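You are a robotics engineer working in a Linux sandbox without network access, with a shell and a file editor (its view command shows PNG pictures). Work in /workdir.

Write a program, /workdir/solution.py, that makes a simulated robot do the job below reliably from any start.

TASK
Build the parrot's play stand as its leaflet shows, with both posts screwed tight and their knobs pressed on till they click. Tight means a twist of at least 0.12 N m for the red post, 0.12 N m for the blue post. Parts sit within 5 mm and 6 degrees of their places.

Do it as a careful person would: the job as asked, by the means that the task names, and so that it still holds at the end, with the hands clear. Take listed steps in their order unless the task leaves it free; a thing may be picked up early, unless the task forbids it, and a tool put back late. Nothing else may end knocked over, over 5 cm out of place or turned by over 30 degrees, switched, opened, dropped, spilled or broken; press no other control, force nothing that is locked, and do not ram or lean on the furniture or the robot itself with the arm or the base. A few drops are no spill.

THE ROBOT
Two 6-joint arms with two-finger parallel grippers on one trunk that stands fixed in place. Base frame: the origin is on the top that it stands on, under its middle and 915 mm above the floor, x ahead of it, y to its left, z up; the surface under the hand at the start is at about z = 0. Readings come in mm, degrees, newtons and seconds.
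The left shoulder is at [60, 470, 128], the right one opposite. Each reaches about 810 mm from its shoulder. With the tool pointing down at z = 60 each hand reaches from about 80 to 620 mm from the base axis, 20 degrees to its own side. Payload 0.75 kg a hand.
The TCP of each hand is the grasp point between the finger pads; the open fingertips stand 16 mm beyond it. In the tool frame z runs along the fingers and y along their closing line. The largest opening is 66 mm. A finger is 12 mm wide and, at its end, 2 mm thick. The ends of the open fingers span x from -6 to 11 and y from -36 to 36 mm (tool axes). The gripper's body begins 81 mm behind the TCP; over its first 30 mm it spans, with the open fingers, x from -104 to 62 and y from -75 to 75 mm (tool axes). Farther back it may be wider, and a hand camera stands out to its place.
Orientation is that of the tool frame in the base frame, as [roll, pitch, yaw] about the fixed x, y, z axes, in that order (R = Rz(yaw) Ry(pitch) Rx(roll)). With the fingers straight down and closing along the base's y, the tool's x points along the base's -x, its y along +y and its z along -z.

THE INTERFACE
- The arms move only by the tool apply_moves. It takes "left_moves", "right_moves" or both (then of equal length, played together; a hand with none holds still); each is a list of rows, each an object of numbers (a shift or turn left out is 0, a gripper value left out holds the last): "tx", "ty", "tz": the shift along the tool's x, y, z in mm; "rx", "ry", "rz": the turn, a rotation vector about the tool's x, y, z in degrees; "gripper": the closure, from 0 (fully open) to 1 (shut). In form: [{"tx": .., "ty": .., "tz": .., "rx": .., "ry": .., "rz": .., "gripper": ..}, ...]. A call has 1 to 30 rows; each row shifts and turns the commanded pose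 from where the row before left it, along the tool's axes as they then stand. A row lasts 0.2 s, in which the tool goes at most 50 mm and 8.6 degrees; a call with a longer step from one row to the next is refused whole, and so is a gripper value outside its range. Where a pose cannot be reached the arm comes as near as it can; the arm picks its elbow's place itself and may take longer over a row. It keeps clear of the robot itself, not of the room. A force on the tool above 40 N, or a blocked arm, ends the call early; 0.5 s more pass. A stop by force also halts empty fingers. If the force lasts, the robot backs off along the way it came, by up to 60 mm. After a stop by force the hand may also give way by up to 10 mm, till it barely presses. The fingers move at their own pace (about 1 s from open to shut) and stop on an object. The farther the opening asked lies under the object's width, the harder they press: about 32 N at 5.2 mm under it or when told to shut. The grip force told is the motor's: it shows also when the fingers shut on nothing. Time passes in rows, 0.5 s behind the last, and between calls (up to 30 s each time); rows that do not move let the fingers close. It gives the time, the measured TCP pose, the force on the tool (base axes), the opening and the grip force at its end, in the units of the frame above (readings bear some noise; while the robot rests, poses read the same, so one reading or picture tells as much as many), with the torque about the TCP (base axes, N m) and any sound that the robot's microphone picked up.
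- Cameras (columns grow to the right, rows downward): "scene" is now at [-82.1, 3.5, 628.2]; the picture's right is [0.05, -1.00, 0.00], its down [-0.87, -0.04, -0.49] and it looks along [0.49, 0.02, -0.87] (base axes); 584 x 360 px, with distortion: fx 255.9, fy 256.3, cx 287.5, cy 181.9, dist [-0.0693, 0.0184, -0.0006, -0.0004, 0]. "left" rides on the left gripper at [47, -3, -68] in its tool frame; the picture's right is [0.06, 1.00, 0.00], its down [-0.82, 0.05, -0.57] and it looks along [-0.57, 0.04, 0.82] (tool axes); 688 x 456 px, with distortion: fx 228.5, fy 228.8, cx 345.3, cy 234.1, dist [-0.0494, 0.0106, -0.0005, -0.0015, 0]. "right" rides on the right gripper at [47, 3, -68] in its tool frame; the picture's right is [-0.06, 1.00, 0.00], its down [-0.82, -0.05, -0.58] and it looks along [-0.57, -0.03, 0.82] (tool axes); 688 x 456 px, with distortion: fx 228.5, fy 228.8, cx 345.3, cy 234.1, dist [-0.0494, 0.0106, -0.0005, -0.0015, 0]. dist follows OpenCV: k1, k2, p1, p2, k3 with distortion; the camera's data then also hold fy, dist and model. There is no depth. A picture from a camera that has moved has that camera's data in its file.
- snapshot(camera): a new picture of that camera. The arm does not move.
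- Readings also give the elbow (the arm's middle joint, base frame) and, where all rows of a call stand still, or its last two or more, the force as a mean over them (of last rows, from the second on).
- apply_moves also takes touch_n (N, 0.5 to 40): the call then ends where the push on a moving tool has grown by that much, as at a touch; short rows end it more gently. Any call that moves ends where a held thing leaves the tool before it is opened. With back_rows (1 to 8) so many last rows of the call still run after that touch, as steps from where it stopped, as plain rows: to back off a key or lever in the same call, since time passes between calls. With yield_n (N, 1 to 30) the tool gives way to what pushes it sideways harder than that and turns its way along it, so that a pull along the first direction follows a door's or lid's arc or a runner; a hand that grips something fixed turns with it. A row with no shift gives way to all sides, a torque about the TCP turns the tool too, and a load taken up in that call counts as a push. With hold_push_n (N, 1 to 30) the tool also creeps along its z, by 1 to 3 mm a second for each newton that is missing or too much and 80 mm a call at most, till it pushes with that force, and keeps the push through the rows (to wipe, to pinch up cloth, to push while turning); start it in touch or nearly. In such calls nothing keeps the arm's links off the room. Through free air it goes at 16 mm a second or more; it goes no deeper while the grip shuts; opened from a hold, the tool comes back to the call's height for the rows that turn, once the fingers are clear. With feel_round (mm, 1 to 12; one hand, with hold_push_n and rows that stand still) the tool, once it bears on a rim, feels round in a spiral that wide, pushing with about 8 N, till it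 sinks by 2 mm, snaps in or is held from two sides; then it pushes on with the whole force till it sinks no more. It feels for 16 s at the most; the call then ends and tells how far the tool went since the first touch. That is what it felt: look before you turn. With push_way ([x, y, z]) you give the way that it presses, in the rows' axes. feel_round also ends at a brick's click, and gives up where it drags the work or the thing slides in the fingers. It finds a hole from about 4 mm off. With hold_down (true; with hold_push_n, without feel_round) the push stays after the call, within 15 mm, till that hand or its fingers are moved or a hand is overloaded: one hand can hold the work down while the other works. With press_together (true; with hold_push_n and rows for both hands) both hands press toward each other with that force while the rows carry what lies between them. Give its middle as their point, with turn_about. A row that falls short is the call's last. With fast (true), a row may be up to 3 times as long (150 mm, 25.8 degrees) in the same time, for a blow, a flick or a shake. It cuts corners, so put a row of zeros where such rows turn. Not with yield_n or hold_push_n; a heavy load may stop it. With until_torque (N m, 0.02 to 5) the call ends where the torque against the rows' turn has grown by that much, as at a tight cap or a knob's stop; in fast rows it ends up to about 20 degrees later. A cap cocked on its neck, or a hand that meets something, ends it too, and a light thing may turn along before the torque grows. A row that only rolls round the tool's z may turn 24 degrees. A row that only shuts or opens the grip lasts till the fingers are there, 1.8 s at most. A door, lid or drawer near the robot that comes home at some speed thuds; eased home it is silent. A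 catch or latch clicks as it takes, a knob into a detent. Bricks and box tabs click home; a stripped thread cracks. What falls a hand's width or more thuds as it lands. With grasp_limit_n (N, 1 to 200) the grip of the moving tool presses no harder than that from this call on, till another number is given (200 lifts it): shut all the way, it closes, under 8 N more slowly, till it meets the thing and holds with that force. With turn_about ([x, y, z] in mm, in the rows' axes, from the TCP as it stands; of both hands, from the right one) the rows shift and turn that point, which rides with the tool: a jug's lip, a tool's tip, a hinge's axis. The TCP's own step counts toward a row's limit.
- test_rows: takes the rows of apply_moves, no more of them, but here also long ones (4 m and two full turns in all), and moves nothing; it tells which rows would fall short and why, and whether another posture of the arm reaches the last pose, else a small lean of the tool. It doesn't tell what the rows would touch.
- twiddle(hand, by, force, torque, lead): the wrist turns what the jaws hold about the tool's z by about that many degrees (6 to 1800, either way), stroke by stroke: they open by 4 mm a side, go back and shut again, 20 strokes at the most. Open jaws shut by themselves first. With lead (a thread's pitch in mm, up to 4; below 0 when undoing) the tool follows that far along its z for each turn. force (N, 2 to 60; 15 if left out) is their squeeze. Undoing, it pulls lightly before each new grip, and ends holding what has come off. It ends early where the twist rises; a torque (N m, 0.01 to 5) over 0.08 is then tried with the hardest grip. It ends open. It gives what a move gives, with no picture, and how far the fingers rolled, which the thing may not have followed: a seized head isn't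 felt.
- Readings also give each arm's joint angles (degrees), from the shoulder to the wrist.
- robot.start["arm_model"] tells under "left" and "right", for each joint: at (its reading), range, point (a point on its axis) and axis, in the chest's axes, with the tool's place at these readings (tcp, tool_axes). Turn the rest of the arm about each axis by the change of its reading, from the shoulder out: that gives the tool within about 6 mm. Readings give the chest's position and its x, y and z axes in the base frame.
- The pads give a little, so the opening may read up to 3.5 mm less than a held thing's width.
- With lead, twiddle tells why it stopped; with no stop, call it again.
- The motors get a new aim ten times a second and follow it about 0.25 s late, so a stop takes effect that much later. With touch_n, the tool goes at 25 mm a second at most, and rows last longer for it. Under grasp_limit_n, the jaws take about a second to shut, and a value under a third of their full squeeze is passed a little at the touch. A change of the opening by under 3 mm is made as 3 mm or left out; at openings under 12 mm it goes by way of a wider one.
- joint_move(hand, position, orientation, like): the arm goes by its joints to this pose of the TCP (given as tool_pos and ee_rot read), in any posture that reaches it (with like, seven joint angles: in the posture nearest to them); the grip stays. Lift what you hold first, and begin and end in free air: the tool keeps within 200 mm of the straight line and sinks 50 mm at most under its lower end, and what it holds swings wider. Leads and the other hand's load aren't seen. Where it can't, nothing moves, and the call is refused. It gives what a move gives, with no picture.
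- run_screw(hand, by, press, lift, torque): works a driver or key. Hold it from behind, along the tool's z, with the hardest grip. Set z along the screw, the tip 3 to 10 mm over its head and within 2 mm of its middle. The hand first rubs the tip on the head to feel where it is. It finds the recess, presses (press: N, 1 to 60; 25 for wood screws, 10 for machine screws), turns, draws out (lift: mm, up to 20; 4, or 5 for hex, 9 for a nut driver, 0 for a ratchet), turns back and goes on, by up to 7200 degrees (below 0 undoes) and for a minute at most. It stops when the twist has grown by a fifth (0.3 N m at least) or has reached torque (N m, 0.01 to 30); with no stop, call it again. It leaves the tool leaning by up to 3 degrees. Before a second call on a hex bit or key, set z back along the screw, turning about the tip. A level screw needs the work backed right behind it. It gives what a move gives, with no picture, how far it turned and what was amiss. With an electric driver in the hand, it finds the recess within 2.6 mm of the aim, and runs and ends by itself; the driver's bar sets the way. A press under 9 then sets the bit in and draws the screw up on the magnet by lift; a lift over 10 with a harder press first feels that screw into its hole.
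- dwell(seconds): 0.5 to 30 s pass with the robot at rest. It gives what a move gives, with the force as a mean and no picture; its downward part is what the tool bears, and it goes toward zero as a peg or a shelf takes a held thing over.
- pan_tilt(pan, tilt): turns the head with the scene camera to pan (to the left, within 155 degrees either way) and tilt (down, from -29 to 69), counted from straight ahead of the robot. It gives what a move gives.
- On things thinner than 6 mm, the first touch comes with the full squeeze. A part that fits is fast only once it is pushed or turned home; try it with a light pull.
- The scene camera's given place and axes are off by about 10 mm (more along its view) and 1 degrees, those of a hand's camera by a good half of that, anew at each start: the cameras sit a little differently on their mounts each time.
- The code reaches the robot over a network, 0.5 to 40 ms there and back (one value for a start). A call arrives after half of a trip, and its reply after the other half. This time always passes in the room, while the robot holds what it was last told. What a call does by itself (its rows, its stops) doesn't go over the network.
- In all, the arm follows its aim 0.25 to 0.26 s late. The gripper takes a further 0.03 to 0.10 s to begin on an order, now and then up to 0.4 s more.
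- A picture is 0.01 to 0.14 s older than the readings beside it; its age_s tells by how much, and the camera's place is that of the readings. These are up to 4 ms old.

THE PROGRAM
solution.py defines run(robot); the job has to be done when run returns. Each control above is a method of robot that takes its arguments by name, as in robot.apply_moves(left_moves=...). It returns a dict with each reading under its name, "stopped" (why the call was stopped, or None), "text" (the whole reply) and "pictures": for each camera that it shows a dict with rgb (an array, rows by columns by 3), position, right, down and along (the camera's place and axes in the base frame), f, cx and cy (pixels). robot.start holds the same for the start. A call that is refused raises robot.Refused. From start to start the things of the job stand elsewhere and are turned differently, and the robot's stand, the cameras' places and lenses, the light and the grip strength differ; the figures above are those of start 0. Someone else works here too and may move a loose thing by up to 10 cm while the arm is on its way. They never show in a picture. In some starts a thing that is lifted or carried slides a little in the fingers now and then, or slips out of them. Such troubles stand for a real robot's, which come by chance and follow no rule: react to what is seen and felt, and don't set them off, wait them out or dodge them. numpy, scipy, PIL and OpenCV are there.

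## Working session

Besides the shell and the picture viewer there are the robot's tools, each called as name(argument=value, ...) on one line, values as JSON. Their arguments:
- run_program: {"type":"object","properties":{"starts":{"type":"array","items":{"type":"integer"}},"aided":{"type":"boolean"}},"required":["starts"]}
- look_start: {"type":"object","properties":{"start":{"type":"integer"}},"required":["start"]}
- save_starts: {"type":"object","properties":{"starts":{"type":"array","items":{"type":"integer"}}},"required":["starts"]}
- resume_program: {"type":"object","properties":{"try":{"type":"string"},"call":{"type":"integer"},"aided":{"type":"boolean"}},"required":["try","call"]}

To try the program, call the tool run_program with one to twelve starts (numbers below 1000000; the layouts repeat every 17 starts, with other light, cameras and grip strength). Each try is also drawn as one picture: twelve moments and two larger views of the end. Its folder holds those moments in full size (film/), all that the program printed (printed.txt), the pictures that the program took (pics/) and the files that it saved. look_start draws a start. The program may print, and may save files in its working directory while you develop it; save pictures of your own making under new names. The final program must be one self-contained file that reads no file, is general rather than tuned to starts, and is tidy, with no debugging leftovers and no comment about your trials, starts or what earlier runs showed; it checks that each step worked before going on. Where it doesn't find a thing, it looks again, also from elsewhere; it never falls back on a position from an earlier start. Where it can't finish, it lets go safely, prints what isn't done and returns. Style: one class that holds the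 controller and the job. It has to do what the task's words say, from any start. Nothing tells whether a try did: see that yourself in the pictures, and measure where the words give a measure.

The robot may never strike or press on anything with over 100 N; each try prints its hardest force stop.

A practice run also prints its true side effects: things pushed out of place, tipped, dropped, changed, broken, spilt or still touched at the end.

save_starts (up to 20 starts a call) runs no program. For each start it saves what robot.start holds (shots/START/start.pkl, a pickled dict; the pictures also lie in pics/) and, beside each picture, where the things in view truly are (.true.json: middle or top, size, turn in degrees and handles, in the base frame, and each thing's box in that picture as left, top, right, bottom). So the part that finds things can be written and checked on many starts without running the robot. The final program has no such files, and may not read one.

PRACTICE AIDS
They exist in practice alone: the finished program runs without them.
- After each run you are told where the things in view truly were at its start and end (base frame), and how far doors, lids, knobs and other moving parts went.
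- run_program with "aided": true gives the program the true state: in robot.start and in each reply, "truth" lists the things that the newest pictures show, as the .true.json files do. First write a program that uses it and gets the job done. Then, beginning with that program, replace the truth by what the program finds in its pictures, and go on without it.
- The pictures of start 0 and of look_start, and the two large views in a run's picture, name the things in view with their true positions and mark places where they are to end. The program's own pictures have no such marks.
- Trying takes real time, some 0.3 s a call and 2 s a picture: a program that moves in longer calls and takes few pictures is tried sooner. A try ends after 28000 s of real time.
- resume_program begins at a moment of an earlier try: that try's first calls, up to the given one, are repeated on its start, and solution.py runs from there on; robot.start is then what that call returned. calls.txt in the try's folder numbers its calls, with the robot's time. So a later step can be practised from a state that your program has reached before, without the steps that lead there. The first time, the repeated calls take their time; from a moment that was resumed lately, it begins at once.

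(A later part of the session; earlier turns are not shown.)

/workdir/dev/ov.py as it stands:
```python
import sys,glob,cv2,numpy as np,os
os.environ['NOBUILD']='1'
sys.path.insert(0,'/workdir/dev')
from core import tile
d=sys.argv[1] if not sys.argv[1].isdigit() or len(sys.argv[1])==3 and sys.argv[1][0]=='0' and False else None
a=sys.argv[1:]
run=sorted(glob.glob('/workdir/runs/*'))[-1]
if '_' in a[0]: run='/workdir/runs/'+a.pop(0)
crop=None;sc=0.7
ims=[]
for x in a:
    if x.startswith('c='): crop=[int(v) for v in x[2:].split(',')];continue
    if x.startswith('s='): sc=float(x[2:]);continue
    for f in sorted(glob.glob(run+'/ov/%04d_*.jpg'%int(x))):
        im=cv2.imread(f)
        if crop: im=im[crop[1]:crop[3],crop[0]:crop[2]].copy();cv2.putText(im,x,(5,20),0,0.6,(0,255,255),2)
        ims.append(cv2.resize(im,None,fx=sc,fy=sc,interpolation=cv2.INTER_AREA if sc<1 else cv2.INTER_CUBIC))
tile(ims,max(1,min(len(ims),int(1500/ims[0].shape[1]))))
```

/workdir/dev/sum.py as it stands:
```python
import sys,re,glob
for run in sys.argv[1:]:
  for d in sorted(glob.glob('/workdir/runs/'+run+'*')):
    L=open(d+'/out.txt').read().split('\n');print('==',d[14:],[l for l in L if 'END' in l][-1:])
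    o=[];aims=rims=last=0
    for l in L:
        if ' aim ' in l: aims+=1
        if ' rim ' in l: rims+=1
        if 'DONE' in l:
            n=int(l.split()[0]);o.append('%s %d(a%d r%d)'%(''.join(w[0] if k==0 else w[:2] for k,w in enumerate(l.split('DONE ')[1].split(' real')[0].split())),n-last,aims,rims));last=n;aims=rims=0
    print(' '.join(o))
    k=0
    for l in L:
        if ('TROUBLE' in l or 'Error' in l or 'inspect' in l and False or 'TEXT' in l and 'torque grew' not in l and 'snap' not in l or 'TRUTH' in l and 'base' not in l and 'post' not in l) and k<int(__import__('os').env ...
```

```bash
cd /workdir; K=7 python3 dev/sum.py 067 | cut -c1-220 | head -70; grep -n -i -E "TROUBLE|TRUTH|way perch|gripped perch|DONE|roll|DOUBT" runs/067_start105/out.txt | sed -n 1,60p | cut -c1-200
```

```text
== 067_start103 [' 720   980 END real 1542']
rpo 94(a3 r2) bpo 75(a3 r2) yri 51(a5 r3) gri 50(a4 r3) p 43(a3 r3) rkn 49(a4 r3) bkn 69(a4 r2) s1 37(a2 r4) s2 77(a7 r12) r1 27(a2 r3) r2 25(a2 r2) r3 28(a3 r3) r4 24(a2 r2) c1 24(a2 r2) c2 40(a4 r3)
== 067_start104 [' 729   960 END real 1445']
rpo 96(a3 r2) bpo 76(a2 r2) yri 53(a5 r4) gri 52(a5 r3) p 42(a4 r2) rkn 53(a4 r3) bkn 53(a4 r2) s1 78(a7 r12) s2 45(a4 r4) r1 27(a3 r2) r2 23(a2 r2) r3 29(a3 r3) r4 24(a2 r2) c1 26(a3 r2) c2 45(a2 r2)
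 222   315    TRUTH yellow chew ring [334.  19.  34.] -99.0 0
 720   937    TRUTH treat cup [ 208. -192.   43.] -116.0 0
== 067_start105 [' 772  1093 END real 1641']
rpo 87(a2 r2) bpo 71(a2 r3) yri 54(a5 r4) gri 50(a5 r3) p 93(a2 r2) rkn 49(a3 r2) bkn 75(a4 r2) s1 78(a8 r11) s2 44(a3 r4) r1 27(a2 r3) r2 25(a2 r3) r3 26(a2 r3) r4 28(a4 r2) c1 24(a2 r2) c2 34(a4 r2)
 209   318    TRUTH yellow chew ring [335.  22.  34.] -126.0 0
 275   425    TRUTH perch [243. 156.  14.] -9.0 0
 276   427 TROUBLE the perch is not where it was
 288   452 TROUBLE the perch does not lie as it seemed
 300   478 TROUBLE the perch does not lie as it seemed
 312   505 TROUBLE the perch does not lie as it seemed
== 067_start106 [' 745   905 END real 1415']
rpo 107(a5 r6) bpo 75(a3 r2) yri 50(a5 r3) gri 48(a5 r3) p 40(a4 r2) rkn 53(a4 r2) bkn 49(a3 r2) s1 93(a13 r12) s2 42(a2 r5) r1 26(a3 r2) r2 25(a2 r3) r3 27(a4 r2) r4 25(a3 r2) c1 29(a2 r3) c2 49(a2 r2)
 277   362    TRUTH green chew ring [353. -68.  34.] -156.0 0
== 067_start107 [' 744  1004 END real 1575']
rpo 93(a3 r2) bpo 79(a3 r3) yri 51(a5 r3) gri 54(a5 r3) p 48(a3 r3) rkn 56(a5 r3) bkn 72(a4 r2) s1 49(a4 r6) s2 44(a3 r4) r1 29(a2 r3) r2 27(a2 r3) r3 28(a3 r2) r4 28(a3 r2) c1 26(a2 r2) c2 53(a2 r2)
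== 067_start108 [' 695   941 END real 1433']
rpo 95(a2 r2) bpo 74(a2 r2) yri 53(a5 r4) gri 53(a6 r3) p 35(a2 r2) rkn 50(a3 r2) bkn 71(a3 r3) s1 58(a4 r9) s2 47(a4 r5) r1 27(a2 r2) r2 23(a2 r2) r3 27(a3 r3) r4 23(a2 r2) c1 24(a2 r2) c2 28(a3 r2)
== 067_start109 [' 694   924 END real 1408']
rpo 99(a4 r2) bpo 81(a3 r2) yri 53(a5 r4) gri 53(a5 r3) p 35(a1 r3) rkn 48(a3 r2) bkn 67(a3 r2) s1 39(a2 r4) s2 44(a2 r5) r1 27(a3 r2) r2 23(a2 r2) r3 26(a2 r3) r4 23(a2 r2) c1 24(a2 r2) c2 45(a2 r2)
== 067_start110 [' 743  1028 END real 1582']
rpo 94(a3 r2) bpo 77(a2 r3) yri 54(a6 r3) gri 50(a5 r3) p 63(a4 r2) rkn 58(a4 r3) bkn 74(a4 r3) s1 58(a4 r9) s2 41(a3 r4) r1 25(a2 r2) r2 23(a2 r2) r3 24(a2 r2) r4 26(a3 r2) c1 24(a2 r2) c2 45(a2 r2)
 222   324    TRUTH yellow chew ring [336.  15.  34.] -131.0 0
 293   417 TROUBLE the left hand does not get where it should
 393   533    TRUTH red knob [335.  15. 218.] -117.0 4
 689   938    TRUTH treat cup [209.  11.  43.] -101.0 0
== 067_start111 [' 714   974 END real 1522']
rpo 100(a3 r2) bpo 77(a2 r2) yri 53(a5 r3) gri 55(a6 r3) p 43(a3 r2) rkn 49(a3 r2) bkn 69(a3 r3) s1 40(a2 r5) s2 45(a3 r5) r1 27(a2 r3) r2 27(a3 r3) r3 25(a2 r3) r4 26(a3 r2) c1 26(a2 r2) c2 45(a2 r2)
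 282   388    TRUTH green chew ring [ 335. -196.   34.] 136.0 0
== 067_start112 [' 798  1102 END real 1700']
rpo 104(a3 r3) bpo 84(a4 r3) yri 51(a5 r3) gri 94(a5 r3) p 35(a2 r2) rkn 43(a2 r2) bkn 64(a2 r2) s1 76(a7 r12) s2 49(a4 r5) r1 27(a2 r3) r2 24(a2 r2) r3 32(a5 r3) r4 31(a4 r2) c1 26(a2 r3) c2 51(a3 r3)
 236   327    TRUTH yellow chew ring [328.  18.  34.] -141.0 0
 243   340    TRUTH green chew ring [321. 161.  13.] -94.0 0
 257   376 TROUBLE a part has been moved
== 067_start113 [' 705   961 END real 1490']
rpo 91(a3 r2) bpo 78(a2 r3) yri 47(a4 r3) gri 48(a5 r3) p 44(a4 r3) rkn 42(a2 r2) bkn 80(a4 r3) s1 55(a4 r8) s2 41(a2 r5) r1 25(a2 r2) r2 23(a2 r2) r3 29(a3 r2) r4 24(a2 r2) c1 24(a2 r2) c2 47(a3 r2)
== 067_start114 [' 856  1217 END real 1714']
rpo 191(a2 r2) bpo 85(a2 r2) yri 51(a4 r4) gri 56(a7 r3) p 33(a3 r2) rkn 41(a2 r2) bkn 53(a3 r3) s1 40(a2 r5) s2 42(a3 r4) r1 24(a2 r2) r2 25(a2 r2) r3 30(a2 r2) r4 36(a3 r2) c1 51(a2 r2) c2 91(a2 r2)
 508   752    TRUTH blue knob [318.   9. 218.] -112.0 2
 786  1101    TRUTH treat cup [ 11. 176.  17.] -1.0 0
 787  1104 TROUBLE the cup 2 is not where it was
12:   7    10   roll left 0.13 0.79 193.12
14:   7    10   roll left 72.08 0.64 186.9
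16:   7    10   roll left 1.27 0.79 193.13
18:   7    10   roll left 0.02 0.4 180.95
20:   7    10   roll left 0.05 0.41 159.77
22:   9    16   roll left 0.16 0.74 133.68
32:  14    27   roll right 0.13 0.72 96.49
45:  19    36   roll left 0.21 0.47 123.18
51:  23    42   roll left 0.24 0.56 80.75
55:  26    46   roll left 0.25 0.58 111.59
62:  32    60   roll right 0.28 0.84 147.6
69:  38    64   roll right 0.28 0.75 129.9
73:  41    66   roll right 0.28 0.78 119.75
77:  45    70   roll right 0.26 0.82 145.59
81:  48    80   roll left 0.22 0.75 98.88
88:  55    88    TRUTH red post [338.  22. 119.] 30.0 0
106:  78   125    TRUTH red post [336.  23. 115.] -27.0 0
115:  87   140 CHECKPOINT DONE red post real 203
121:  92   148   roll left 0.07 0.61 110.99
124:  94   152   roll left 0.03 0.6 119.76
128:  96   155   roll left 0.03 0.79 105.64
132:  99   158   roll left 0.05 0.83 100.91
157: 125   196   roll right 0.08 0.75 132.99
160: 127   198   roll right 0.08 0.82 119.11
173: 144   227    TRUTH blue post [ 339. -194.  116.] 75.0 0
185: 158   252 CHECKPOINT DONE blue post real 351
230: 204   314   roll right 0.24 0.78 101.96
236: 209   318    TRUTH yellow chew ring [335.  22.  34.] -126.0 0
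240: 212   322 CHECKPOINT DONE yellow ring real 488
290: 262   377 CHECKPOINT DONE green ring real 580
296: 270   415 DOUBT rung 4 0.18 True [ 1.01 -0.17 -1.81 -0.53  0.8  -0.16]
297: 270   415 way perch 2.12 right [ 2.5   3.37 17.34]
300: 274   425   roll right 0.23 0.84 138.88
303: 275   425    TRUTH perch [243. 156.  14.] -9.0 0
304: 276   427   roll right 0.23 0.01 162.08
307: 276   427   roll right 48.83 0.65 119.29
309: 276   427   roll right 4.65 0.95 111.03
312: 276   427 TROUBLE the perch is not where it was
313: 276   427 CHECKPOINT trouble real 678
316: 282   442   roll left 1.88 0.63 171.83
318: 282   442   roll left 1.17 0.41 122.55
320: 282   442   roll left 0.93 0.46 113.1
322: 282   442   roll left 0.45 0.31 140.55
324: 282   442   roll left 1.08 0.46 110.22
326: 282   442   roll left 0.05 0.07 163.44
328: 284   446   roll left 1.63 0.77 183.1
332: 285   446 way perch 3.46 left [-3.11 -1.68 17.64]
335: 288   452   roll left 79.45 0.92 107.0
338: 288   452 TROUBLE the perch does not lie as it seemed
339: 288   452 CHECKPOINT trouble real 705
341: 296   472   roll left 2.51 0.75 183.71
345: 297   472 way perch 3.63 left [-3.11 -1.68 17.64]
348: 300   478   roll left 80.63 0.83 100.18
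351: 300   478 TROUBLE the perch does not lie as it seemed
352: 300   478 CHECKPOINT trouble real 727
354: 308   498   roll left 2.19 0.76 183.87
358: 309   498 way perch 3.64 left [-3.11 -1.68 17.64]
361: 312   505   roll left 66.04 0.91 103.22
364: 312   505 TROUBLE the perch does not lie as it seemed
365: 312   505 CHECKPOINT trouble real 751
```

```bash
cd /workdir; cat src/f_belief.py
```

```text
# ---------------------------------------------------------------- the controller and the job

PLAY = np.array([1.0, 1.0, 1.0, 0.22, 0.22, 0.22])  # how far a tool may lie from where its arm's model puts it
MISFIT = np.array([0.12, 0.12, 0.12, 0.0012, 0.0012, 0.0012, 0.35])  # of a shape in one picture: mm, radians, pixels
WRIST, SHOULDER_JOINT = np.array([0, 0, 0, 1, 1, 1.0]), np.eye(6)[1]
WORK_AREA = np.array([[-60.0, -630.0], [500.0, 630.0]])
SURVEY_SPOTS = {'left': [(250, 60), (240, 250)], 'right': [(260, -200), (340, -390)]}
TALLEST_PART = 215.0
SURROUNDINGS = [shape(solids=[solid]) for solid in (
    box(475, 600, -200, 200, 0, 100), box(505, 600, -640, 460, 0, 150), box(600, 660, -640, 460, 0, 330),
    box(410, 620, -800, -640, 0, 340), drum(50, 0, 70), box(-150, 18, -32, 32, 0, 120), box(-150, 0, -25, 25, 0, 220),
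    box(-150, -25, -25, 25, 0, 560), box(-150, -10, -60, 60, 560, 700))]


def area_around(spot, reach=170.0):
    return np.clip(spot + np.array([[-reach], [reach]]), *WORK_AREA)


class Trouble(Exception):
    """A step did not go as it should."""


class Blocked(Trouble):
    """No hand can take a part where it lies."""


class Misheld(Trouble):
    """A part sits in the fingers so that it cannot be put where it should go."""


class PlayStandBuilder:
    """Keeps a belief about the arms, cameras and parts, corrects it from pictures, and builds the stand.

    The belief is a tree of nodes, each with its pose in its parent's frame, and one covariance over all of them.
    """

    def __init__(self, robot):
        self.robot = robot
        self.reading = robot.start
        self.covariance = np.zeros((0, 0))
        self.nodes = []
        self.fixed = self.new_unknowns(np.zeros(6))
        self.arms = {hand: self.new_arm(hand) for hand in HANDS}
        self.cameras = {hand: arm.camera for hand, arm in self.arms.items()}
        self.cameras['scene'] = self.new_node(None, camera_pose(robot.start['pictures']['scene']), (9, 9, 11, 1, 1, 1))
        self.things = {name: self.new_thing(name, form) for name, form in kit().items()}
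        self.base = self.things['base']
        self.surveying, self.watching, self.clicked = True, False, False

    # ------------------------------------------------------------ belief

    def new_unknowns(self, spreads):
        count = len(self.covariance)
        self.covariance = np.pad(self.covariance, (0, len(spreads)))
        self.covariance[count:, count:] = np.diag(np.square(spreads))
        return np.arange(count, count + len(spreads))

    def new_node(self, parent, place, spreads, arm=None, **more):
        self.nodes.append(Record(parent=parent, place=place, at=self.new_unknowns(spreads), arm=arm, **more))
        return self.nodes[-1]

    def new_thing(self, name, form):
        """A thing is found while its place is known, and fast once it is screwed tight or has clicked; home is where it stood."""
        kind = next((word for word in name.split() if word in STYLES), 'base')
        return self.new_node(None, np.eye(4), np.zeros(6), name=name, form=form, kind=kind, style=STYLES.get(kind),
                             ends=STYLES[kind].ends if kind in STYLES else None, seat=seats().get(name),
                             home=np.eye(4), found=False, fast=kind not in ('post', 'knob'), share=0.0, shown=0.0)

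    def new_arm(self, hand):
        """An arm's unknowns: its stand, each joint's offset and sag, the play that is left, and the camera's mount."""
        q = joints_of(self.reading, hand)
        told = links(hand, q)[0]
        arm = Record(hand=hand, q=q, aim=told, aim_known=False, calibrated=False, held=None, taken=None, grasped=0.0, closure=0.0, opening=OPEN, errors=np.zeros(12),
                     bias=np.zeros(6), trail=TRAIL.copy(), trail_covariance=TRAIL_SPREAD[:, None] ** 2 * np.eye(3),
                     at=self.new_unknowns([1.2, 1.2, 1.2, 2.2, 2.2, 2.5, 0, 0.12, 0.2, 0.5, 0.5, 0]),
                     mount=inverse(told) @ camera_pose(self.robot.start['pictures'][hand]))
        stand = self.new_node(None, pose(SHOULDERS[hand]), (2, 2, 2, 0.3, 0.3, 0))
        arm.tool = self.new_node(stand, np.eye(4), PLAY, arm, ends=np.outer(BOTH, 15 * Y))
        arm.camera = self.new_node(arm.tool, arm.mount, (6, 6, 6, 0.5, 0.5, 0.5))
        return arm

    def locate(self, node):
        """The pose of a node, and how each unknown would shift and turn it (as a twist about the origin)."""
        outer, slopes = self.locate(node.parent) if node.parent else (np.eye(4), np.zeros((6, len(self.covariance))))
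        if node.arm:
            arm, load = node.arm, burdens(node.arm.hand, node.arm.q)
            outer = outer @ pose(-SHOULDERS[arm.hand])
            tool, points, axes = links(arm.hand, arm.q + arm.errors[:6] + arm.errors[6:] * load)
            joints = twists(apply(outer, points), axes @ outer[:3, :3].T)
            slopes[:, arm.at] = np.c_[joints, joints * load]
            outer = outer @ tool
        place = outer @ node.place
        slopes[:3, node.at[:3]] = outer[:3, :3]
        slopes[:, node.at[3:]] = twists(place[:3, 3], outer[:3, :3].T)
        return place, slopes

    def where(self, node):
        return self.locate(node)[0]

    def known(self):
        return [thing for thing in self.things.values() if thing.found and (thing.parent is not self.base or self.base.found)]

    def put(self, thing, place, spreads, parent=None):
        """Starts the belief about a thing afresh; place and spreads are in the frame of its new parent."""
        thing.parent, thing.place = parent, place
        self.covariance[thing.at] = self.covariance[:, thing.at] = 0
        self.loosen(thing, spreads)

    def loosen(self, node, spreads):
        self.covariance[node.at, node.at] += np.square(spreads)

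    def slips(self, thing):
        """Columns for the ways in which a held thing slides between the pads, or swings about them."""
        ways = np.eye(6)
        ways[:3, 3:] = twists(6 * Z - thing.place[:3, 3], np.eye(3))[:3]
        return ways * [1, 0.3, 1, 0.5, 2, 0.5]

    def allow_slip(self, arm, amount):
        ways = amount * self.slips(arm.held)
        self.covariance[np.ix_(arm.held.at, arm.held.at)] += ways @ ways.T

    def correct(self, change):
        for node in self.nodes:
            node.place = nudged(node.place, change[node.at])
        for arm in self.arms.values():
            arm.errors = arm.errors + change[arm.at]

    def follow(self, arm, q):
        """Takes in new joint angles; the farther the tool went, the less is known of its play."""
        step = gap(links(arm.hand, arm.q)[0], links(arm.hand, q)[0])
        arm.q = q
        kept = np.exp(-(length(step[:3]) + 3 * length(step[3:])) / 250)
        arm.tool.place = nudged(np.eye(4), kept * gap(np.eye(4), arm.tool.place))
        self.covariance[arm.tool.at] *= kept
        self.covariance[:, arm.tool.at] *= kept
        self.loosen(arm.tool, PLAY * np.sqrt((1.08 if step.any() else 1.02) - kept ** 2))

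    def note(self, reading):
        """Takes in a reply of the robot, and tells what went amiss in that call, if anything."""
        self.reading = reading
        self.clicked |= 'snap' in reading['text']
        for hand, arm in self.arms.items():
            self.follow(arm, joints_of(reading, hand))
            arm.opening = max(reading[hand + '_opening'], 0.0)
        for arm in self.arms.values():
            if arm.held and arm.opening < 3:
                thing, arm.held = arm.held, None
                self.put(thing, self.where(thing), np.zeros(6))
                thing.found = False
                self.guess_aim(arm)
                raise Trouble(f'the {thing.name} has slipped out of the fingers')
            if arm.held and abs(arm.opening - arm.grasped) > 2:
                self.allow_slip(arm, 3)
                arm.grasped = arm.opening
        return reading['stopped'] or ('a pose is out of reach' if 'out of reach' in reading['text'] else None)

    # ------------------------------------------------------------ seeing

    def study(self, camera, picture, things, spheres):
        """Corrects the belief so that the things lie on their edges in the picture.

        Each thing is left with how many of its edge points showed and the share of them that matched.
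        """
        change, trusted, count = np.zeros(len(self.covariance)), np.ones(len(things)), len(things)
        for rounds in range(12):
            picture.pose, eye_slopes = self.locate(camera)
            places, slopes = zip(*[self.locate(thing) for thing in things])
            marks = visible_marks(picture, [(thing.form, place) for thing, place in zip(things, places)], spheres)
            owned = (marks.owners == np.arange(count)[:, None]).astype(float)
            if not len(marks.points):
                shown = share = np.zeros(count)
                break
            middles = np.array([apply(place, thing.form.middle) for thing, place in zip(things, places)])
            moves = np.array(slopes) - eye_slopes
            moves[:, :3] += np.cross(moves[:, 3:], middles[:, :, None], axis=1)
            linked = moves.reshape(6 * count, -1) @ self.covariance
            expected = linked @ moves.reshape(6 * count, -1).T
            grain = np.maximum(0.4 * length(marks.slopes), 1.0)
            rates = np.c_[marks.slopes, cross(marks.points - middles[marks.owners], marks.slopes), grain]
            own = expected.reshape(count, 6, count, 6)[np.arange(count), :, np.arange(count)]
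            scatter = np.sqrt(np.abs(np.einsum('ni,nij,nj->n', rates[:, :6], own[marks.owners], rates[:, :6])))
            extra = np.minimum(3 * scatter, 45) * 0.6 ** rounds
            reaches = 2 * grain + extra
            offsets, found = find_edges(picture, marks, reaches)
            last = rounds > 0 and np.percentile(extra / grain, 95) < 1.2 or rounds == 11
            misses, so_far = -offsets, (moves @ change).ravel()
            for narrowing in (2, 3, 4, 5, 5):
                widths = np.maximum(reaches / narrowing, 0.6 * grain)
                weights = (found * marks.weights * trusted[marks.owners] / np.maximum(widths, 0.9 * grain) ** 2
                           / (1 + (misses / widths) ** 2) ** 1.5)
                firm = ((owned * weights) @ (rates[:, :, None] * rates[:, None]).reshape(-1, 49)).reshape(-1, 7, 7)
                pull = ((owned * weights * offsets) @ rates)[..., None]
                eased = np.linalg.solve(np.eye(7) + firm * MISFIT ** 2, np.concatenate([firm, pull], 2))
                firm = block_diag(*eased[:, :6, :6])
                gain = np.linalg.inv(np.eye(6 * count) + firm @ expected)
                total = linked.T @ gain @ (firm @ so_far + eased[:, :6, 7].ravel())
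                misses = ((moves @ (total - change))[marks.owners] * rates[:, :6]).sum(1) - offsets
                shown = owned @ marks.weights
                share = owned @ (marks.weights * found * (np.abs(misses) < 1.1 * grain)) / np.maximum(shown, 1)
                if last and narrowing == 4:
                    trusted = (share > 0.3) & (shown > 4)
            self.correct(total - change)
            change = total
            if last:
                self.covariance -= linked.T @ gain @ firm @ linked
                self.covariance = (self.covariance + self.covariance.T) / 2
                break
        picture.pose = self.where(camera)
        for k, thing in enumerate(things):
            thing.shown, thing.share = shown[k], share[k]

    def calibrate(self, arm, picture):
        """Finds how a hand's camera sits on its mount, from the dark fingers in its picture; tells whether they matched."""
        fingers = Record(parent=arm.tool, place=np.eye(4), at=self.fixed, arm=None, form=finger_shape(OPEN))
        picture.pose = arm.mount
        marks = visible_marks(picture, [(fingers.form, fingers.place)], NO_SPHERES)
        shifts = lattice(*[np.arange(-16.5, 17, 1.5)] * 3)
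        pixels = pixels_of(picture, marks.points - shifts[:, None])
        contrast = sample(picture.light, pixels + 4 * marks.normals) - sample(picture.light, pixels - 4 * marks.normals)
        best = shifts[np.minimum(contrast, 1).mean(1).argmax()]
        self.put(arm.camera, shifted(arm.mount, best), (1.5, 1.5, 1.5, 0.5, 0.5, 0.5), arm.tool)
        self.study(arm.camera, picture, [fingers], NO_SPHERES)
        self.report('mount', arm.hand, best, gap(arm.mount, arm.camera.place), fingers.share)
        return fingers.share > 0.78

    def take_picture(self, name):
        """A picture with its camera's believed pose; that of a hand has its own fingers blanked out."""
        picture = develop(self.robot.snapshot(camera=name)['pictures'][name])
        if name in HANDS:
            arm = self.arms[name]
            if self.surveying and not arm.calibrated:
                arm.calibrated = self.calibrate(arm, picture)
            blank_fingers(picture, arm.camera.place, arm.opening)
        picture.pose = self.where(self.cameras[name])
        return picture

    def other_arms(self, name):
        return np.vstack([self.arm_spheres(arm) for hand, arm in self.arms.items() if hand != name])

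    def look(self, name, picture=None):
        """Takes a picture and corrects the belief from it, with more doubt where it does not match at first."""
        picture = picture or self.take_picture(name)
        things, spheres, before, best = self.known(), self.other_arms(name), self.memory(), None
        for doubt in (0, 1, 3, 7):
            self.recall(before)
            for arm in self.arms.values():
                self.loosen(arm.tool, min(doubt, 3) * PLAY * (arm.hand == name))
                if arm.held:
                    self.allow_slip(arm, doubt)
            self.loosen(self.base, doubt * np.array([1.5, 1.5, 0, 0, 0, 0.5]))
            self.study(self.cameras[name], picture, things, spheres)
            matches = [(thing.share, thing.shown) for thing in things]
            score = sum(share * np.sqrt(shown) for share, shown in matches) / max(sum(np.sqrt(shown) for _, shown in matches), 1)
            main = min([thing.share for thing in things if thing.shown > 20 and (thing is self.base or self.holder(thing))
                        or thing.shown > 40 and thing.kind == 'post' and thing.fast], default=1)
            if best is None or score + main > best[0] + 0.06:
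                best = (score + main, self.memory(), matches)
            if score > 0.6 and main > 0.6 or doubt == 3 and main > 0.45:
                break
        self.recall(best[1])
        for thing, (share, shown) in zip(things, best[2]):
            thing.share, thing.shown = share, shown
            self.check_roll(name, picture, thing)
        picture.pose = self.where(self.cameras[name])
        return picture

    def try_guesses(self, name, picture, thing, places, ways, better):
        """Believes a thing at the one of these places that leads to the best match, if that beats the present one by so much.

        The columns of ways tell how far and in which ways each guess may be off.
        """
        before = self.memory()
        best = Record(merit=(2 * thing.share - 1) * thing.shown + better, belief=before, match=(thing.share, thing.shown))
        for place in places:
            self.put(thing, place, np.full(6, 0.5), thing.parent)
            self.covariance[np.ix_(thing.at, thing.at)] += ways @ ways.T
            self.study(self.cameras[name], picture, [thing], self.other_arms(name))
            merit = (2 * thing.share - 1) * thing.shown
            if merit > best.merit and thing.share > 0.6:
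                best = Record(merit=merit, belief=self.memory(), match=(thing.share, thing.shown))
            self.recall(before)
        self.recall(best.belief)
        thing.share, thing.shown = best.match

    def check_roll(self, name, picture, thing):
        """A loose perch looks much the same however it has rolled about its length, so a poor match tries all ways."""
        if thing.kind == 'perch' and thing.parent is not self.base and name in HANDS and thing.shown > 80 and thing.share < 0.85:
            places = thing.place @ pose(thing.form.middle) @ about(0, np.arange(0, 360, 20.0)) @ pose(-thing.form.middle)
            ways = np.c_[block_diag(4 * thing.place[:3, :1], 8 * thing.place[:3, :1]), np.diag([2.5, 2.5, 2.5, 1.2, 1.2, 1.2])]
            self.try_guesses(name, picture, thing, places[places[:, 2, 2] * (-1 if thing.parent else 1) > 0], ways, 20)
            self.report('  roll', name, angle_between(self.where(thing)[:3, 2], Z), thing.share, thing.shown)

    def holder(self, thing):
        return next((arm for arm in self.arms.values() if arm.held is thing), None)

    def pin(self, name, picture, thing, found):
        """Corrects the belief so that the thing shows about where a search of the picture has found it."""
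        points = thing.form.middle + 0.6 * thing.form.radius * turnable(thing.form, found) * spokes(4) @ found[:3, :3]
        place, slopes = self.locate(thing)
        slopes = slopes - self.locate(self.cameras[name])[1]
        misses = (pixels_of(picture, apply(found, points)) - pixels_of(picture, apply(place, points))).ravel()
        rates = np.vstack([(pixels_of(picture, point + np.eye(3)) - pixels_of(picture, point)).T
                           @ (slopes[:3] + np.cross(slopes[3:], point, axis=0)) for point in apply(place, points)])
        noise = (4 if thing is self.base else 2.5) ** 2 * np.eye(len(misses))
        gain = self.covariance @ rates.T @ np.linalg.inv(rates @ self.covariance @ rates.T + noise)
        self.covariance -= gain @ rates @ self.covariance
        self.correct(gain @ misses)
        picture.pose = self.where(self.cameras[name])

    def memory(self):
        return ([(node.parent, node.place) for node in self.nodes], [arm.errors for arm in self.arms.values()],
                self.covariance.copy())

    def recall(self, memory):
        for node, (parent, place) in zip(self.nodes, memory[0]):
            node.parent, node.place = parent, place
        for arm, errors in zip(self.arms.values(), memory[1]):
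            arm.errors = errors
        self.covariance = memory[2].copy()

    def find(self, name, picture, thing, area=WORK_AREA, anyhow=False, afresh=True):
        """Searches a picture for a thing within the area, and tells whether it was there.

        With anyhow it may also have fallen, or lie on the base.  Unless afresh, the thing is taken to be where it was
        and the camera to be off.
        """
        camera, before, best = self.cameras[name], self.memory(), Record(merit=0.0)
        others = [other for other in self.known() if other is not thing and other.parent is not thing]
        spheres = np.vstack([self.other_arms(name), *[moved_spheres(self.where(other), other.form.beads)
                                                       for other in others if other is not self.base]])
        floors, slack = ([0], 0.1) if thing is self.base else ([TRAY_FLOOR / 2, BASE_TOP], 4) if anyhow else ([TRAY_FLOOR], 0.5)

        def possible(place, floor):
            beads = moved_spheres(place, thing.form.beads)
            return self.room(beads, others).min() > -4 and (floor < BASE_TOP or self.room(beads - [0, 0, 9, 0], others).min() < 0)

        places = [(score, place) for floor in floors for lie in thing.form.lies[:None if anyhow else 1]
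                  for score, place in likely_places(picture, thing.form, lie, floor, *area)[:40]
                  if score > 0.5 and (not afresh or possible(place, floor))]
        for score, place in sorted(places, key=lambda found: -found[0])[:8]:
            if afresh:
                self.put(thing, place, (100, 100, slack, slack, slack, 30 * turnable(thing.form, place)))
            self.pin(name, picture, thing, place)
            self.study(camera, picture, [thing], spheres)
            self.check_roll(name, picture, thing)
            self.report('  cand', thing.name, name, round(float(score), 2), place[:3, 3], round(thing.share, 2), round(thing.shown))
            if thing.share > 0.55 and thing.shown > 10 and score * thing.share > max(best.merit, 0.36):
                best = Record(merit=score * thing.share, belief=self.memory(), match=(thing.share, thing.shown))
            self.recall(before)
            picture.pose = self.where(camera)
            if best.merit > 0.7:
                break
        if best.merit:
            self.recall(best.belief)
            picture.pose = self.where(camera)
            thing.found, (thing.share, thing.shown) = True, best.match
        return best.merit > 0

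    def has_moved(self, name, picture, thing):
        """Tells whether a loose thing matches a picture better nearby than where it was; if so it is believed there."""
        before, match, middle = self.memory(), (thing.share, thing.shown), apply(self.where(thing), thing.form.middle)
        if (self.find(name, picture, thing, area_around(middle[:2], 125), anyhow=True) and thing.share > match[0] + 0.2
                and length((apply(self.where(thing), thing.form.middle) - middle)[:2]) > 5):
            self.report('MOVED', thing.name, match, thing.share, middle, self.where(thing)[:3, 3])
            return True
        self.recall(before)
        picture.pose = self.where(self.cameras[name])
        thing.share, thing.shown = match
        return False

    def report(self, *words):
        print(*words)
```

```bash
cd /workdir; sed -n 296,400p runs/067_start105/out.txt | cut -c1-190; python3 dev/ov.py 067_start105 s=0.7 284 288 300 324
```

```text
 270   415 DOUBT rung 4 0.18 True [ 1.01 -0.17 -1.81 -0.53  0.8  -0.16]
 270   415 way perch 2.12 right [ 2.5   3.37 17.34]
 273   425   look scene [-0.04  0.01 -0.01  0.   -0.   -0.  ] bb:94/198
 273   425 scene bb:94/198 rk:100/17 bk:100/17 pp:59/52 s1:0/0 s2:91/23 r1:87/30 r2:78/26 r3:0/0 r4:0/0 c1:69/39 c2:78/40
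 274   425   roll right 0.23 0.84 138.88
 274   425   look right [ 0.73 -0.32  0.4  -0.06  0.11  0.  ] bb:89/29
 274   425 right bb:89/29 rk:100/35 bk:100/40 pp:83/138 s1:0/0 s2:0/0 r1:0/0 r2:0/0 r3:0/0 r4:0/0 c1:98/39 c2:61/0
 275   425    TRUTH perch [243. 156.  14.] -9.0 0
 276   427   roll right 0.23 0.01 162.08
 276   427   look right [ 0.3   0.58 -0.31  0.05  0.07 -0.01] pp:1/162
 276   427 at hand 0.01 162.08
 276   427   roll right 48.83 0.65 119.29
 276   427   cand perch right 0.67 [205.29 163.58   2.5 ] 0.65 119
 276   427   roll right 4.65 0.95 111.03
 276   427   cand perch right 0.67 [223.29 161.58   2.5 ] 0.95 111
 276   427 MOVED perch (np.float64(0.01119443665357442), np.float64(162.0793100965984)) 0.95 [242.29 126.58  14.13] [232.6  160.53   0.58]
 276   427 TROUBLE the perch is not where it was
 276   427 CHECKPOINT trouble real 678
 279   435   look right [-0.64 -0.24 -0.2  -0.15  0.07  0.06] bb:88/403 rp:91/73 bp:96/74 yr:71/33 gr:63/45
 282   442   look left [-0.45  0.89  0.24 -0.05  0.07  0.07] bb:70/211 rp:95/86 bp:94/78 yr:90/34 gr:46/24
 282   442   roll left 1.88 0.63 171.83
 282   442   cand perch left 0.75 [242.65 159.28   2.5 ] 0.63 172
 282   442   roll left 1.17 0.41 122.55
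 282   442   cand perch left 0.66 [286.65  63.28  26.  ] 0.41 123
 282   442   roll left 0.93 0.46 113.1
 282   442   cand perch left 0.64 [252.65  63.28  26.  ] 0.46 113
 282   442   roll left 0.45 0.31 140.55
 282   442   cand perch left 0.64 [304.65  63.28  26.  ] 0.31 141
 282   442   roll left 1.08 0.46 110.22
 282   442   cand perch left 0.64 [268.65  63.28  26.  ] 0.46 110
 282   442   roll left 0.05 0.07 163.44
 282   442   cand perch left 0.61 [280.65 153.28   2.5 ] 0.07 163
 284   446   roll left 1.63 0.77 183.1
 284   446   look left [-0.19  0.08 -0.07 -0.01 -0.03  0.07] bb:78/205 rp:96/93 bp:92/84 yr:91/36 gr:53/26
 285   446   look scene [-0.02 -0.03 -0.01  0.   -0.    0.  ] bb:77/286 rp:85/49 bp:87/52 yr:57/26 gr:46/25
 285   446 scene bb:77/286 rk:100/17 bk:100/17 pp:74/106 s1:86/78 s2:81/73 r1:87/41 r2:87/41 r3:72/41 r4:69/41 c1:80/39 c2:77/40
 285   446 way perch 3.46 left [-3.11 -1.68 17.64]
 287   452   look scene [-0.05 -0.01 -0.03 -0.   -0.    0.  ] bb:78/286 rp:84/49 bp:90/52 yr:61/26 gr:49/25
 287   452 scene bb:78/286 rk:100/17 bk:100/17 pp:81/102 s1:85/78 s2:82/73 r1:88/41 r2:90/41 r3:70/41 r4:69/41 c1:72/39 c2:84/40
 288   452   roll left 79.45 0.92 107.0
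 288   452   look left [ 0.09 -0.04 -0.06  0.04  0.02  0.04] bb:52/106 c1:39/20
 288   452 left bb:52/106 rk:93/29 bk:97/45 pp:92/106 s1:0/0 s2:0/0 r1:0/0 r2:0/0 r3:0/0 r4:0/0 c1:39/20 c2:0/0
 288   452 TROUBLE the perch does not lie as it seemed
 288   452 CHECKPOINT trouble real 705
 292   463   look right [-0.28 -0.4  -0.02 -0.09 -0.02 -0.06] bb:89/401 rp:91/73 bp:96/74 yr:62/33 gr:72/44
 296   472   roll left 2.51 0.75 183.71
 296   472   look left [-0.45  0.49 -0.17 -0.01  0.03  0.04] bb:76/204 rp:97/93 bp:92/84 yr:90/36 gr:50/26
 297   472   look scene [-0.07 -0.05 -0.03  0.   -0.01  0.01] bb:78/286 rp:83/49 bp:88/52 yr:58/26 gr:48/25
 297   472 scene bb:78/286 rk:100/17 bk:100/17 pp:70/106 s1:84/78 s2:81/73 r1:88/41 r2:87/41 r3:69/41 r4:68/41 c1:83/39 c2:78/40
 297   472 way perch 3.63 left [-3.11 -1.68 17.64]
 299   478   look scene [-0.07 -0.   -0.04 -0.   -0.01  0.  ] bb:78/286 rp:85/49 bp:89/52 yr:63/26 gr:49/25
 299   478 scene bb:78/286 rk:100/17 bk:100/17 pp:74/102 s1:86/78 s2:82/73 r1:86/41 r2:87/41 r3:71/41 r4:67/41 c1:76/39 c2:83/40
 300   478   roll left 80.63 0.83 100.18
 300   478   look left [-0.34  0.05 -0.43  0.07 -0.    0.02] bb:55/110
 300   478 left bb:55/110 rk:96/27 bk:97/45 pp:82/100 s1:0/0 s2:0/0 r1:0/0 r2:0/0 r3:0/0 r4:0/0 c1:35/18 c2:0/0
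 300   478 TROUBLE the perch does not lie as it seemed
 300   478 CHECKPOINT trouble real 727
 304   490   look right [-0.41 -0.43 -0.02 -0.04  0.02  0.04] bb:89/403 rp:89/73 bp:96/74 yr:64/33 gr:61/45
 308   498   roll left 2.19 0.76 183.87
 308   498   look left [-0.58 -0.04 -0.06 -0.    0.03 -0.  ] bb:78/204 rp:95/93 bp:92/84 yr:94/36 gr:46/26
 309   498   look scene [-0.05 -0.04 -0.01  0.   -0.    0.01] bb:78/286 rp:84/50 bp:88/52 yr:60/26 gr:49/25
 309   498 scene bb:78/286 rk:100/17 bk:100/17 pp:66/106 s1:85/78 s2:81/73 r1:88/41 r2:87/41 r3:71/41 r4:69/41 c1:80/39 c2:80/40
 309   498 way perch 3.64 left [-3.11 -1.68 17.64]
 311   505   look scene [-0.04  0.01 -0.02 -0.   -0.    0.  ] bb:78/286 rp:85/49 bp:88/52 yr:60/26 gr:48/25
 311   505 scene bb:78/286 rk:100/17 bk:100/17 pp:74/101 s1:86/78 s2:82/73 r1:87/41 r2:87/41 r3:72/41 r4:69/41 c1:76/39 c2:87/40
 312   505   roll left 66.04 0.91 103.22
 312   505   look left [-0.07 -0.43 -0.08  0.07 -0.02 -0.03] bb:54/112
 312   505 left bb:54/112 rk:92/26 bk:100/45 pp:90/103 s1:0/0 s2:0/0 r1:0/0 r2:0/0 r3:0/0 r4:0/0 c1:66/17 c2:0/0
 312   505 TROUBLE the perch does not lie as it seemed
 312   505 CHECKPOINT trouble real 751
 316   516   look right [-0.46 -0.37  0.44  0.07 -0.03 -0.01] bb:89/402 rp:88/73 bp:96/74 yr:65/33 gr:67/45
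 320   524   roll left 3.79 0.75 183.43
 320   524   look left [-0.69  0.34  0.02 -0.09  0.07 -0.02] bb:74/203 rp:95/93 bp:92/84 yr:94/36 gr:50/26
 321   524   look scene [-0.05 -0.03 -0.02  0.   -0.    0.01] bb:78/286 rp:86/50 bp:89/52 yr:61/26 gr:49/25
 321   524 scene bb:78/286 rk:100/17 bk:100/17 pp:68/106 s1:85/78 s2:82/73 r1:87/41 r2:91/41 r3:76/41 r4:74/41 c1:79/39 c2:76/40
 321   524 way perch 3.55 left [-3.11 -1.68 17.64]
 323   530   look scene [-0.04  0.01 -0.02 -0.   -0.    0.  ] bb:78/286 rp:85/50 bp:89/52 yr:61/26 gr:49/25
 323   530 scene bb:78/286 rk:100/17 bk:100/17 pp:70/96 s1:85/78 s2:83/73 r1:88/41 r2:90/41 r3:74/41 r4:69/41 c1:73/39 c2:80/40
 324   530   look left [ 0.73 -0.5   0.23 -0.05 -0.04  0.07] bb:78/107
 324   530 left bb:78/107 rk:93/29 bk:100/45 pp:86/111 s1:0/0 s2:0/0 r1:0/0 r2:0/0 r3:0/0 r4:0/0 c1:57/21 c2:0/0
 326   532   roll left 0.87 0.7 130.7
 326   532   look left [-0.24  0.25 -0.93  0.18  0.01  0.18] bb:55/70
 326   532 at hand 0.7 130.7
 326   532   miss [-0.39 -0.4  -0.45 -0.42  0.3  -0.05 -0.03] 0.62
 328   535   roll left 0.86 0.73 117.79
 328   535   look left [-0.02  0.31 -0.7   0.09  0.02  0.03] bb:76/26
 328   535   miss [ 2.9   0.3   3.12  0.28 -0.17  0.16  2.6 ] 3.13
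 330   537   roll left 0.76 0.7 111.45
 330   537   look left [ 0.1  -0.04  0.31  0.03  0.01  0.03] bb:82/28
 330   537   miss [ 2.95  0.37  3.13  0.4  -0.46  0.65  2.59] 3.16
 332   538   roll left 0.71 0.75 105.0
 332   538   look left [ 0.01  0.03 -0.12  0.06  0.04  0.02] bb:79/29
 332   538   miss [ 3.86  0.58  4.22  0.67 -1.1   1.77  2.8 ] 4.27
 334   540   look left [ 0.05 -0.46  0.26 -0.03 -0.03  0.01] bb:84/26
 334   540   miss [ 3.07  0.24  3.24  0.2   0.06 -0.22  2.71] 3.25
 335   541 gripped perch 16.2 27.4
 337   543   look left [ 0.45  0.5   0.02 -0.21  0.11  0.09] bb:56/66 pp:77/79
 337   543 in hand [-1.02  0.07  3.33  0.1  -0.67  0.13]
 339   550   look left [-0.25  0.52  0.07 -0.23  0.03  0.07] bb:92/189 bp:96/49 gr:89/49 pp:52/77
 339   550 slid [ 1.78 -0.04  1.79 -0.1  -0.21  0.03] 0.52 77.89
 339   550 CHECKPOINT hover real 809
 341   554   look left [-0.02  0.2  -0.41  0.06  0.01  0.01] bb:88/189 bp:98/49 gr:87/49 pp:54/78 r2:32/56
 342   554   look right [-0.37  0.01  0.2   0.05 -0.11  0.  ] bb:78/371 rp:91/24 bp:94/27 yr:61/28 gr:52/37 pp:87/143
 342   554   aim [-3.63 -8.56 -6.21 -8.57  0.24 -0.21  6.99] 10.58
 344   556   roll left 0.43 0.48 80.09
```

```bash
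cd /workdir; grep -n "TROUBLE" runs/067_start110/out.txt; awk '$1>=272 && $1<=312' runs/067_start110/out.txt | cut -c1-190
```

```text
321: 293   417 TROUBLE the left hand does not get where it should
 274   385   look right [-0.37  0.44 -0.02 -0.02  0.03  0.06] bb:94/91 bp:89/95 gr:71/49
 275   385   look left [-0.05  0.01 -0.02 -0.01 -0.01 -0.01] bb:92/147 rp:92/53 bp:91/88 s2:1/36
 275   385 left at [ -0.48   0.04  -0.03   0.21   0.62 -45.  ] 0.89 16.27
 275   385 CHECKPOINT DONE green ring real 565
 276   385   look scene [ 0.01  0.01 -0.03 -0.   -0.   -0.  ] bb:86/160 rp:78/37 yr:60/21
 276   385 scene bb:86/160 rk:100/14 bk:100/14 pp:72/86 s1:75/47 s2:91/14 r1:79/13 r2:76/13 r3:51/13 r4:31/6 c1:94/35 c2:79/34
 276   385 way perch 3.19 left [-3.11 -3.3  17.17]
 279   404   look scene [-0.04  0.09 -0.07 -0.01 -0.01 -0.  ] bb:79/251 rp:72/38 bp:87/41 yr:59/22 gr:49/22
 279   404 scene bb:79/251 rk:0/0 bk:0/0 pp:55/37 s1:82/57 s2:82/62 r1:75/37 r2:74/37 r3:55/38 r4:65/38 c1:100/13 c2:76/18
 280   404   roll left 1.58 0.97 131.24
 280   404   look left [-0.44  2.   -1.08 -0.09 -0.1  -0.02] bb:74/102 yr:24/41
 280   404 left bb:74/102 rk:96/29 bk:97/42 pp:97/131 s1:0/0 s2:0/0 r1:0/0 r2:0/0 r3:0/0 r4:0/0 c1:100/5 c2:0/0
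 282   406   roll left 1.21 0.84 132.2
 282   406   look left [-0.18  0.85 -0.73  0.15  0.01  0.07] 
 282   406 at hand 0.84 132.2
 282   406   miss [-1.8  -1.05 -2.07 -1.12  0.29 -0.48 -0.6 ] 2.36
 284   409   roll left 1.12 0.76 122.74
 284   409   look left [ 0.15 -0.18  0.11  0.05 -0.   -0.05] 
 284   409   miss [-6.08 -4.78 -5.82 -4.73 -0.11 -0.64  6.52] 7.73
 286   411   roll left 0.95 0.76 120.8
 286   411   look left [ 0.09 -0.35 -0.09  0.01 -0.   -0.02] 
 286   411   miss [-5.99 -4.69 -5.6  -4.63 -0.12 -0.51  6.2 ] 7.61
 288   412   roll left 0.99 0.81 120.55
 288   412   look left [-0.12 -0.07  0.13  0.02  0.01 -0.01] 
 288   412   miss [-6.2  -4.81 -5.78 -4.69 -0.39 -0.58  6.09] 7.85
 290   414   look left [-0.38  0.27 -0.18  0.01  0.02  0.  ] 
 290   414   miss [-6.22 -5.14 -5.74 -4.98 -0.58 -0.47  6.54] 8.06
 292   416   roll left 1.0 0.82 118.84
 292   416   look left [-0.2  -0.07 -0.28  0.01  0.02  0.02] 
 292   416   miss [-6.24 -4.97 -5.81 -4.86 -0.41 -0.31  6.19] 7.98
 293   417 TROUBLE the left hand does not get where it should
 293   417 CHECKPOINT trouble real 627
 299   428   look right [-0.26 -0.45  0.28  0.04  0.   -0.03] bb:87/391 rp:84/73 bp:96/73 yr:63/33 gr:59/46
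 303   436   roll left 1.21 0.72 182.31
 303   436   look left [-0.35  1.03  0.34 -0.12 -0.02  0.1 ] bb:80/209 rp:91/94 bp:92/88 yr:97/37 gr:52/27
 304   436   look scene [-0.01 -0.04 -0.    0.   -0.    0.  ] bb:79/250 rp:81/38 bp:89/40 yr:61/21 gr:50/21
 304   436 scene bb:79/250 rk:100/14 bk:100/14 pp:75/85 s1:82/57 s2:83/62 r1:77/37 r2:73/37 r3:55/38 r4:62/38 c1:95/35 c2:75/34
 304   436 way perch 4.19 left [-28.11   0.    17.81]
 306   442   look scene [-0.09 -0.02 -0.04  0.   -0.01  0.  ] bb:80/250 rp:87/38 bp:87/40 yr:61/21 gr:49/21
 306   442 scene bb:80/250 rk:100/14 bk:100/14 pp:78/81 s1:81/57 s2:84/62 r1:76/37 r2:72/37 r3:54/38 r4:61/38 c1:99/35 c2:82/34
 307   442   roll left 2.21 0.87 139.03
 307   442   look left [ 0.34  0.08 -0.39 -0.03 -0.05  0.11] bb:81/127 rp:100/27 yr:95/47
 307   442 left bb:81/127 rk:100/39 bk:100/41 pp:87/139 s1:0/0 s2:0/0 r1:0/0 r2:0/0 r3:0/0 r4:0/0 c1:0/0 c2:73/16
 309   445   look left [ 0.15 -0.27  0.05 -0.02 -0.03  0.05] bb:70/50 yr:61/30
 309   445 at hand 0.93 138.11
 309   445   miss [-0.07  1.47 -0.11  1.47 -0.45  0.1  -1.73] 1.47
 311   447   look left [ 0.81 -0.19 -0.79  0.11  0.15 -0.  ] bb:70/24
 311   447   miss [ 1.42 -0.48  1.34 -0.48 -0.16  0.33  0.78] 1.5
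 312   448 gripped perch 16.2 32.3
```

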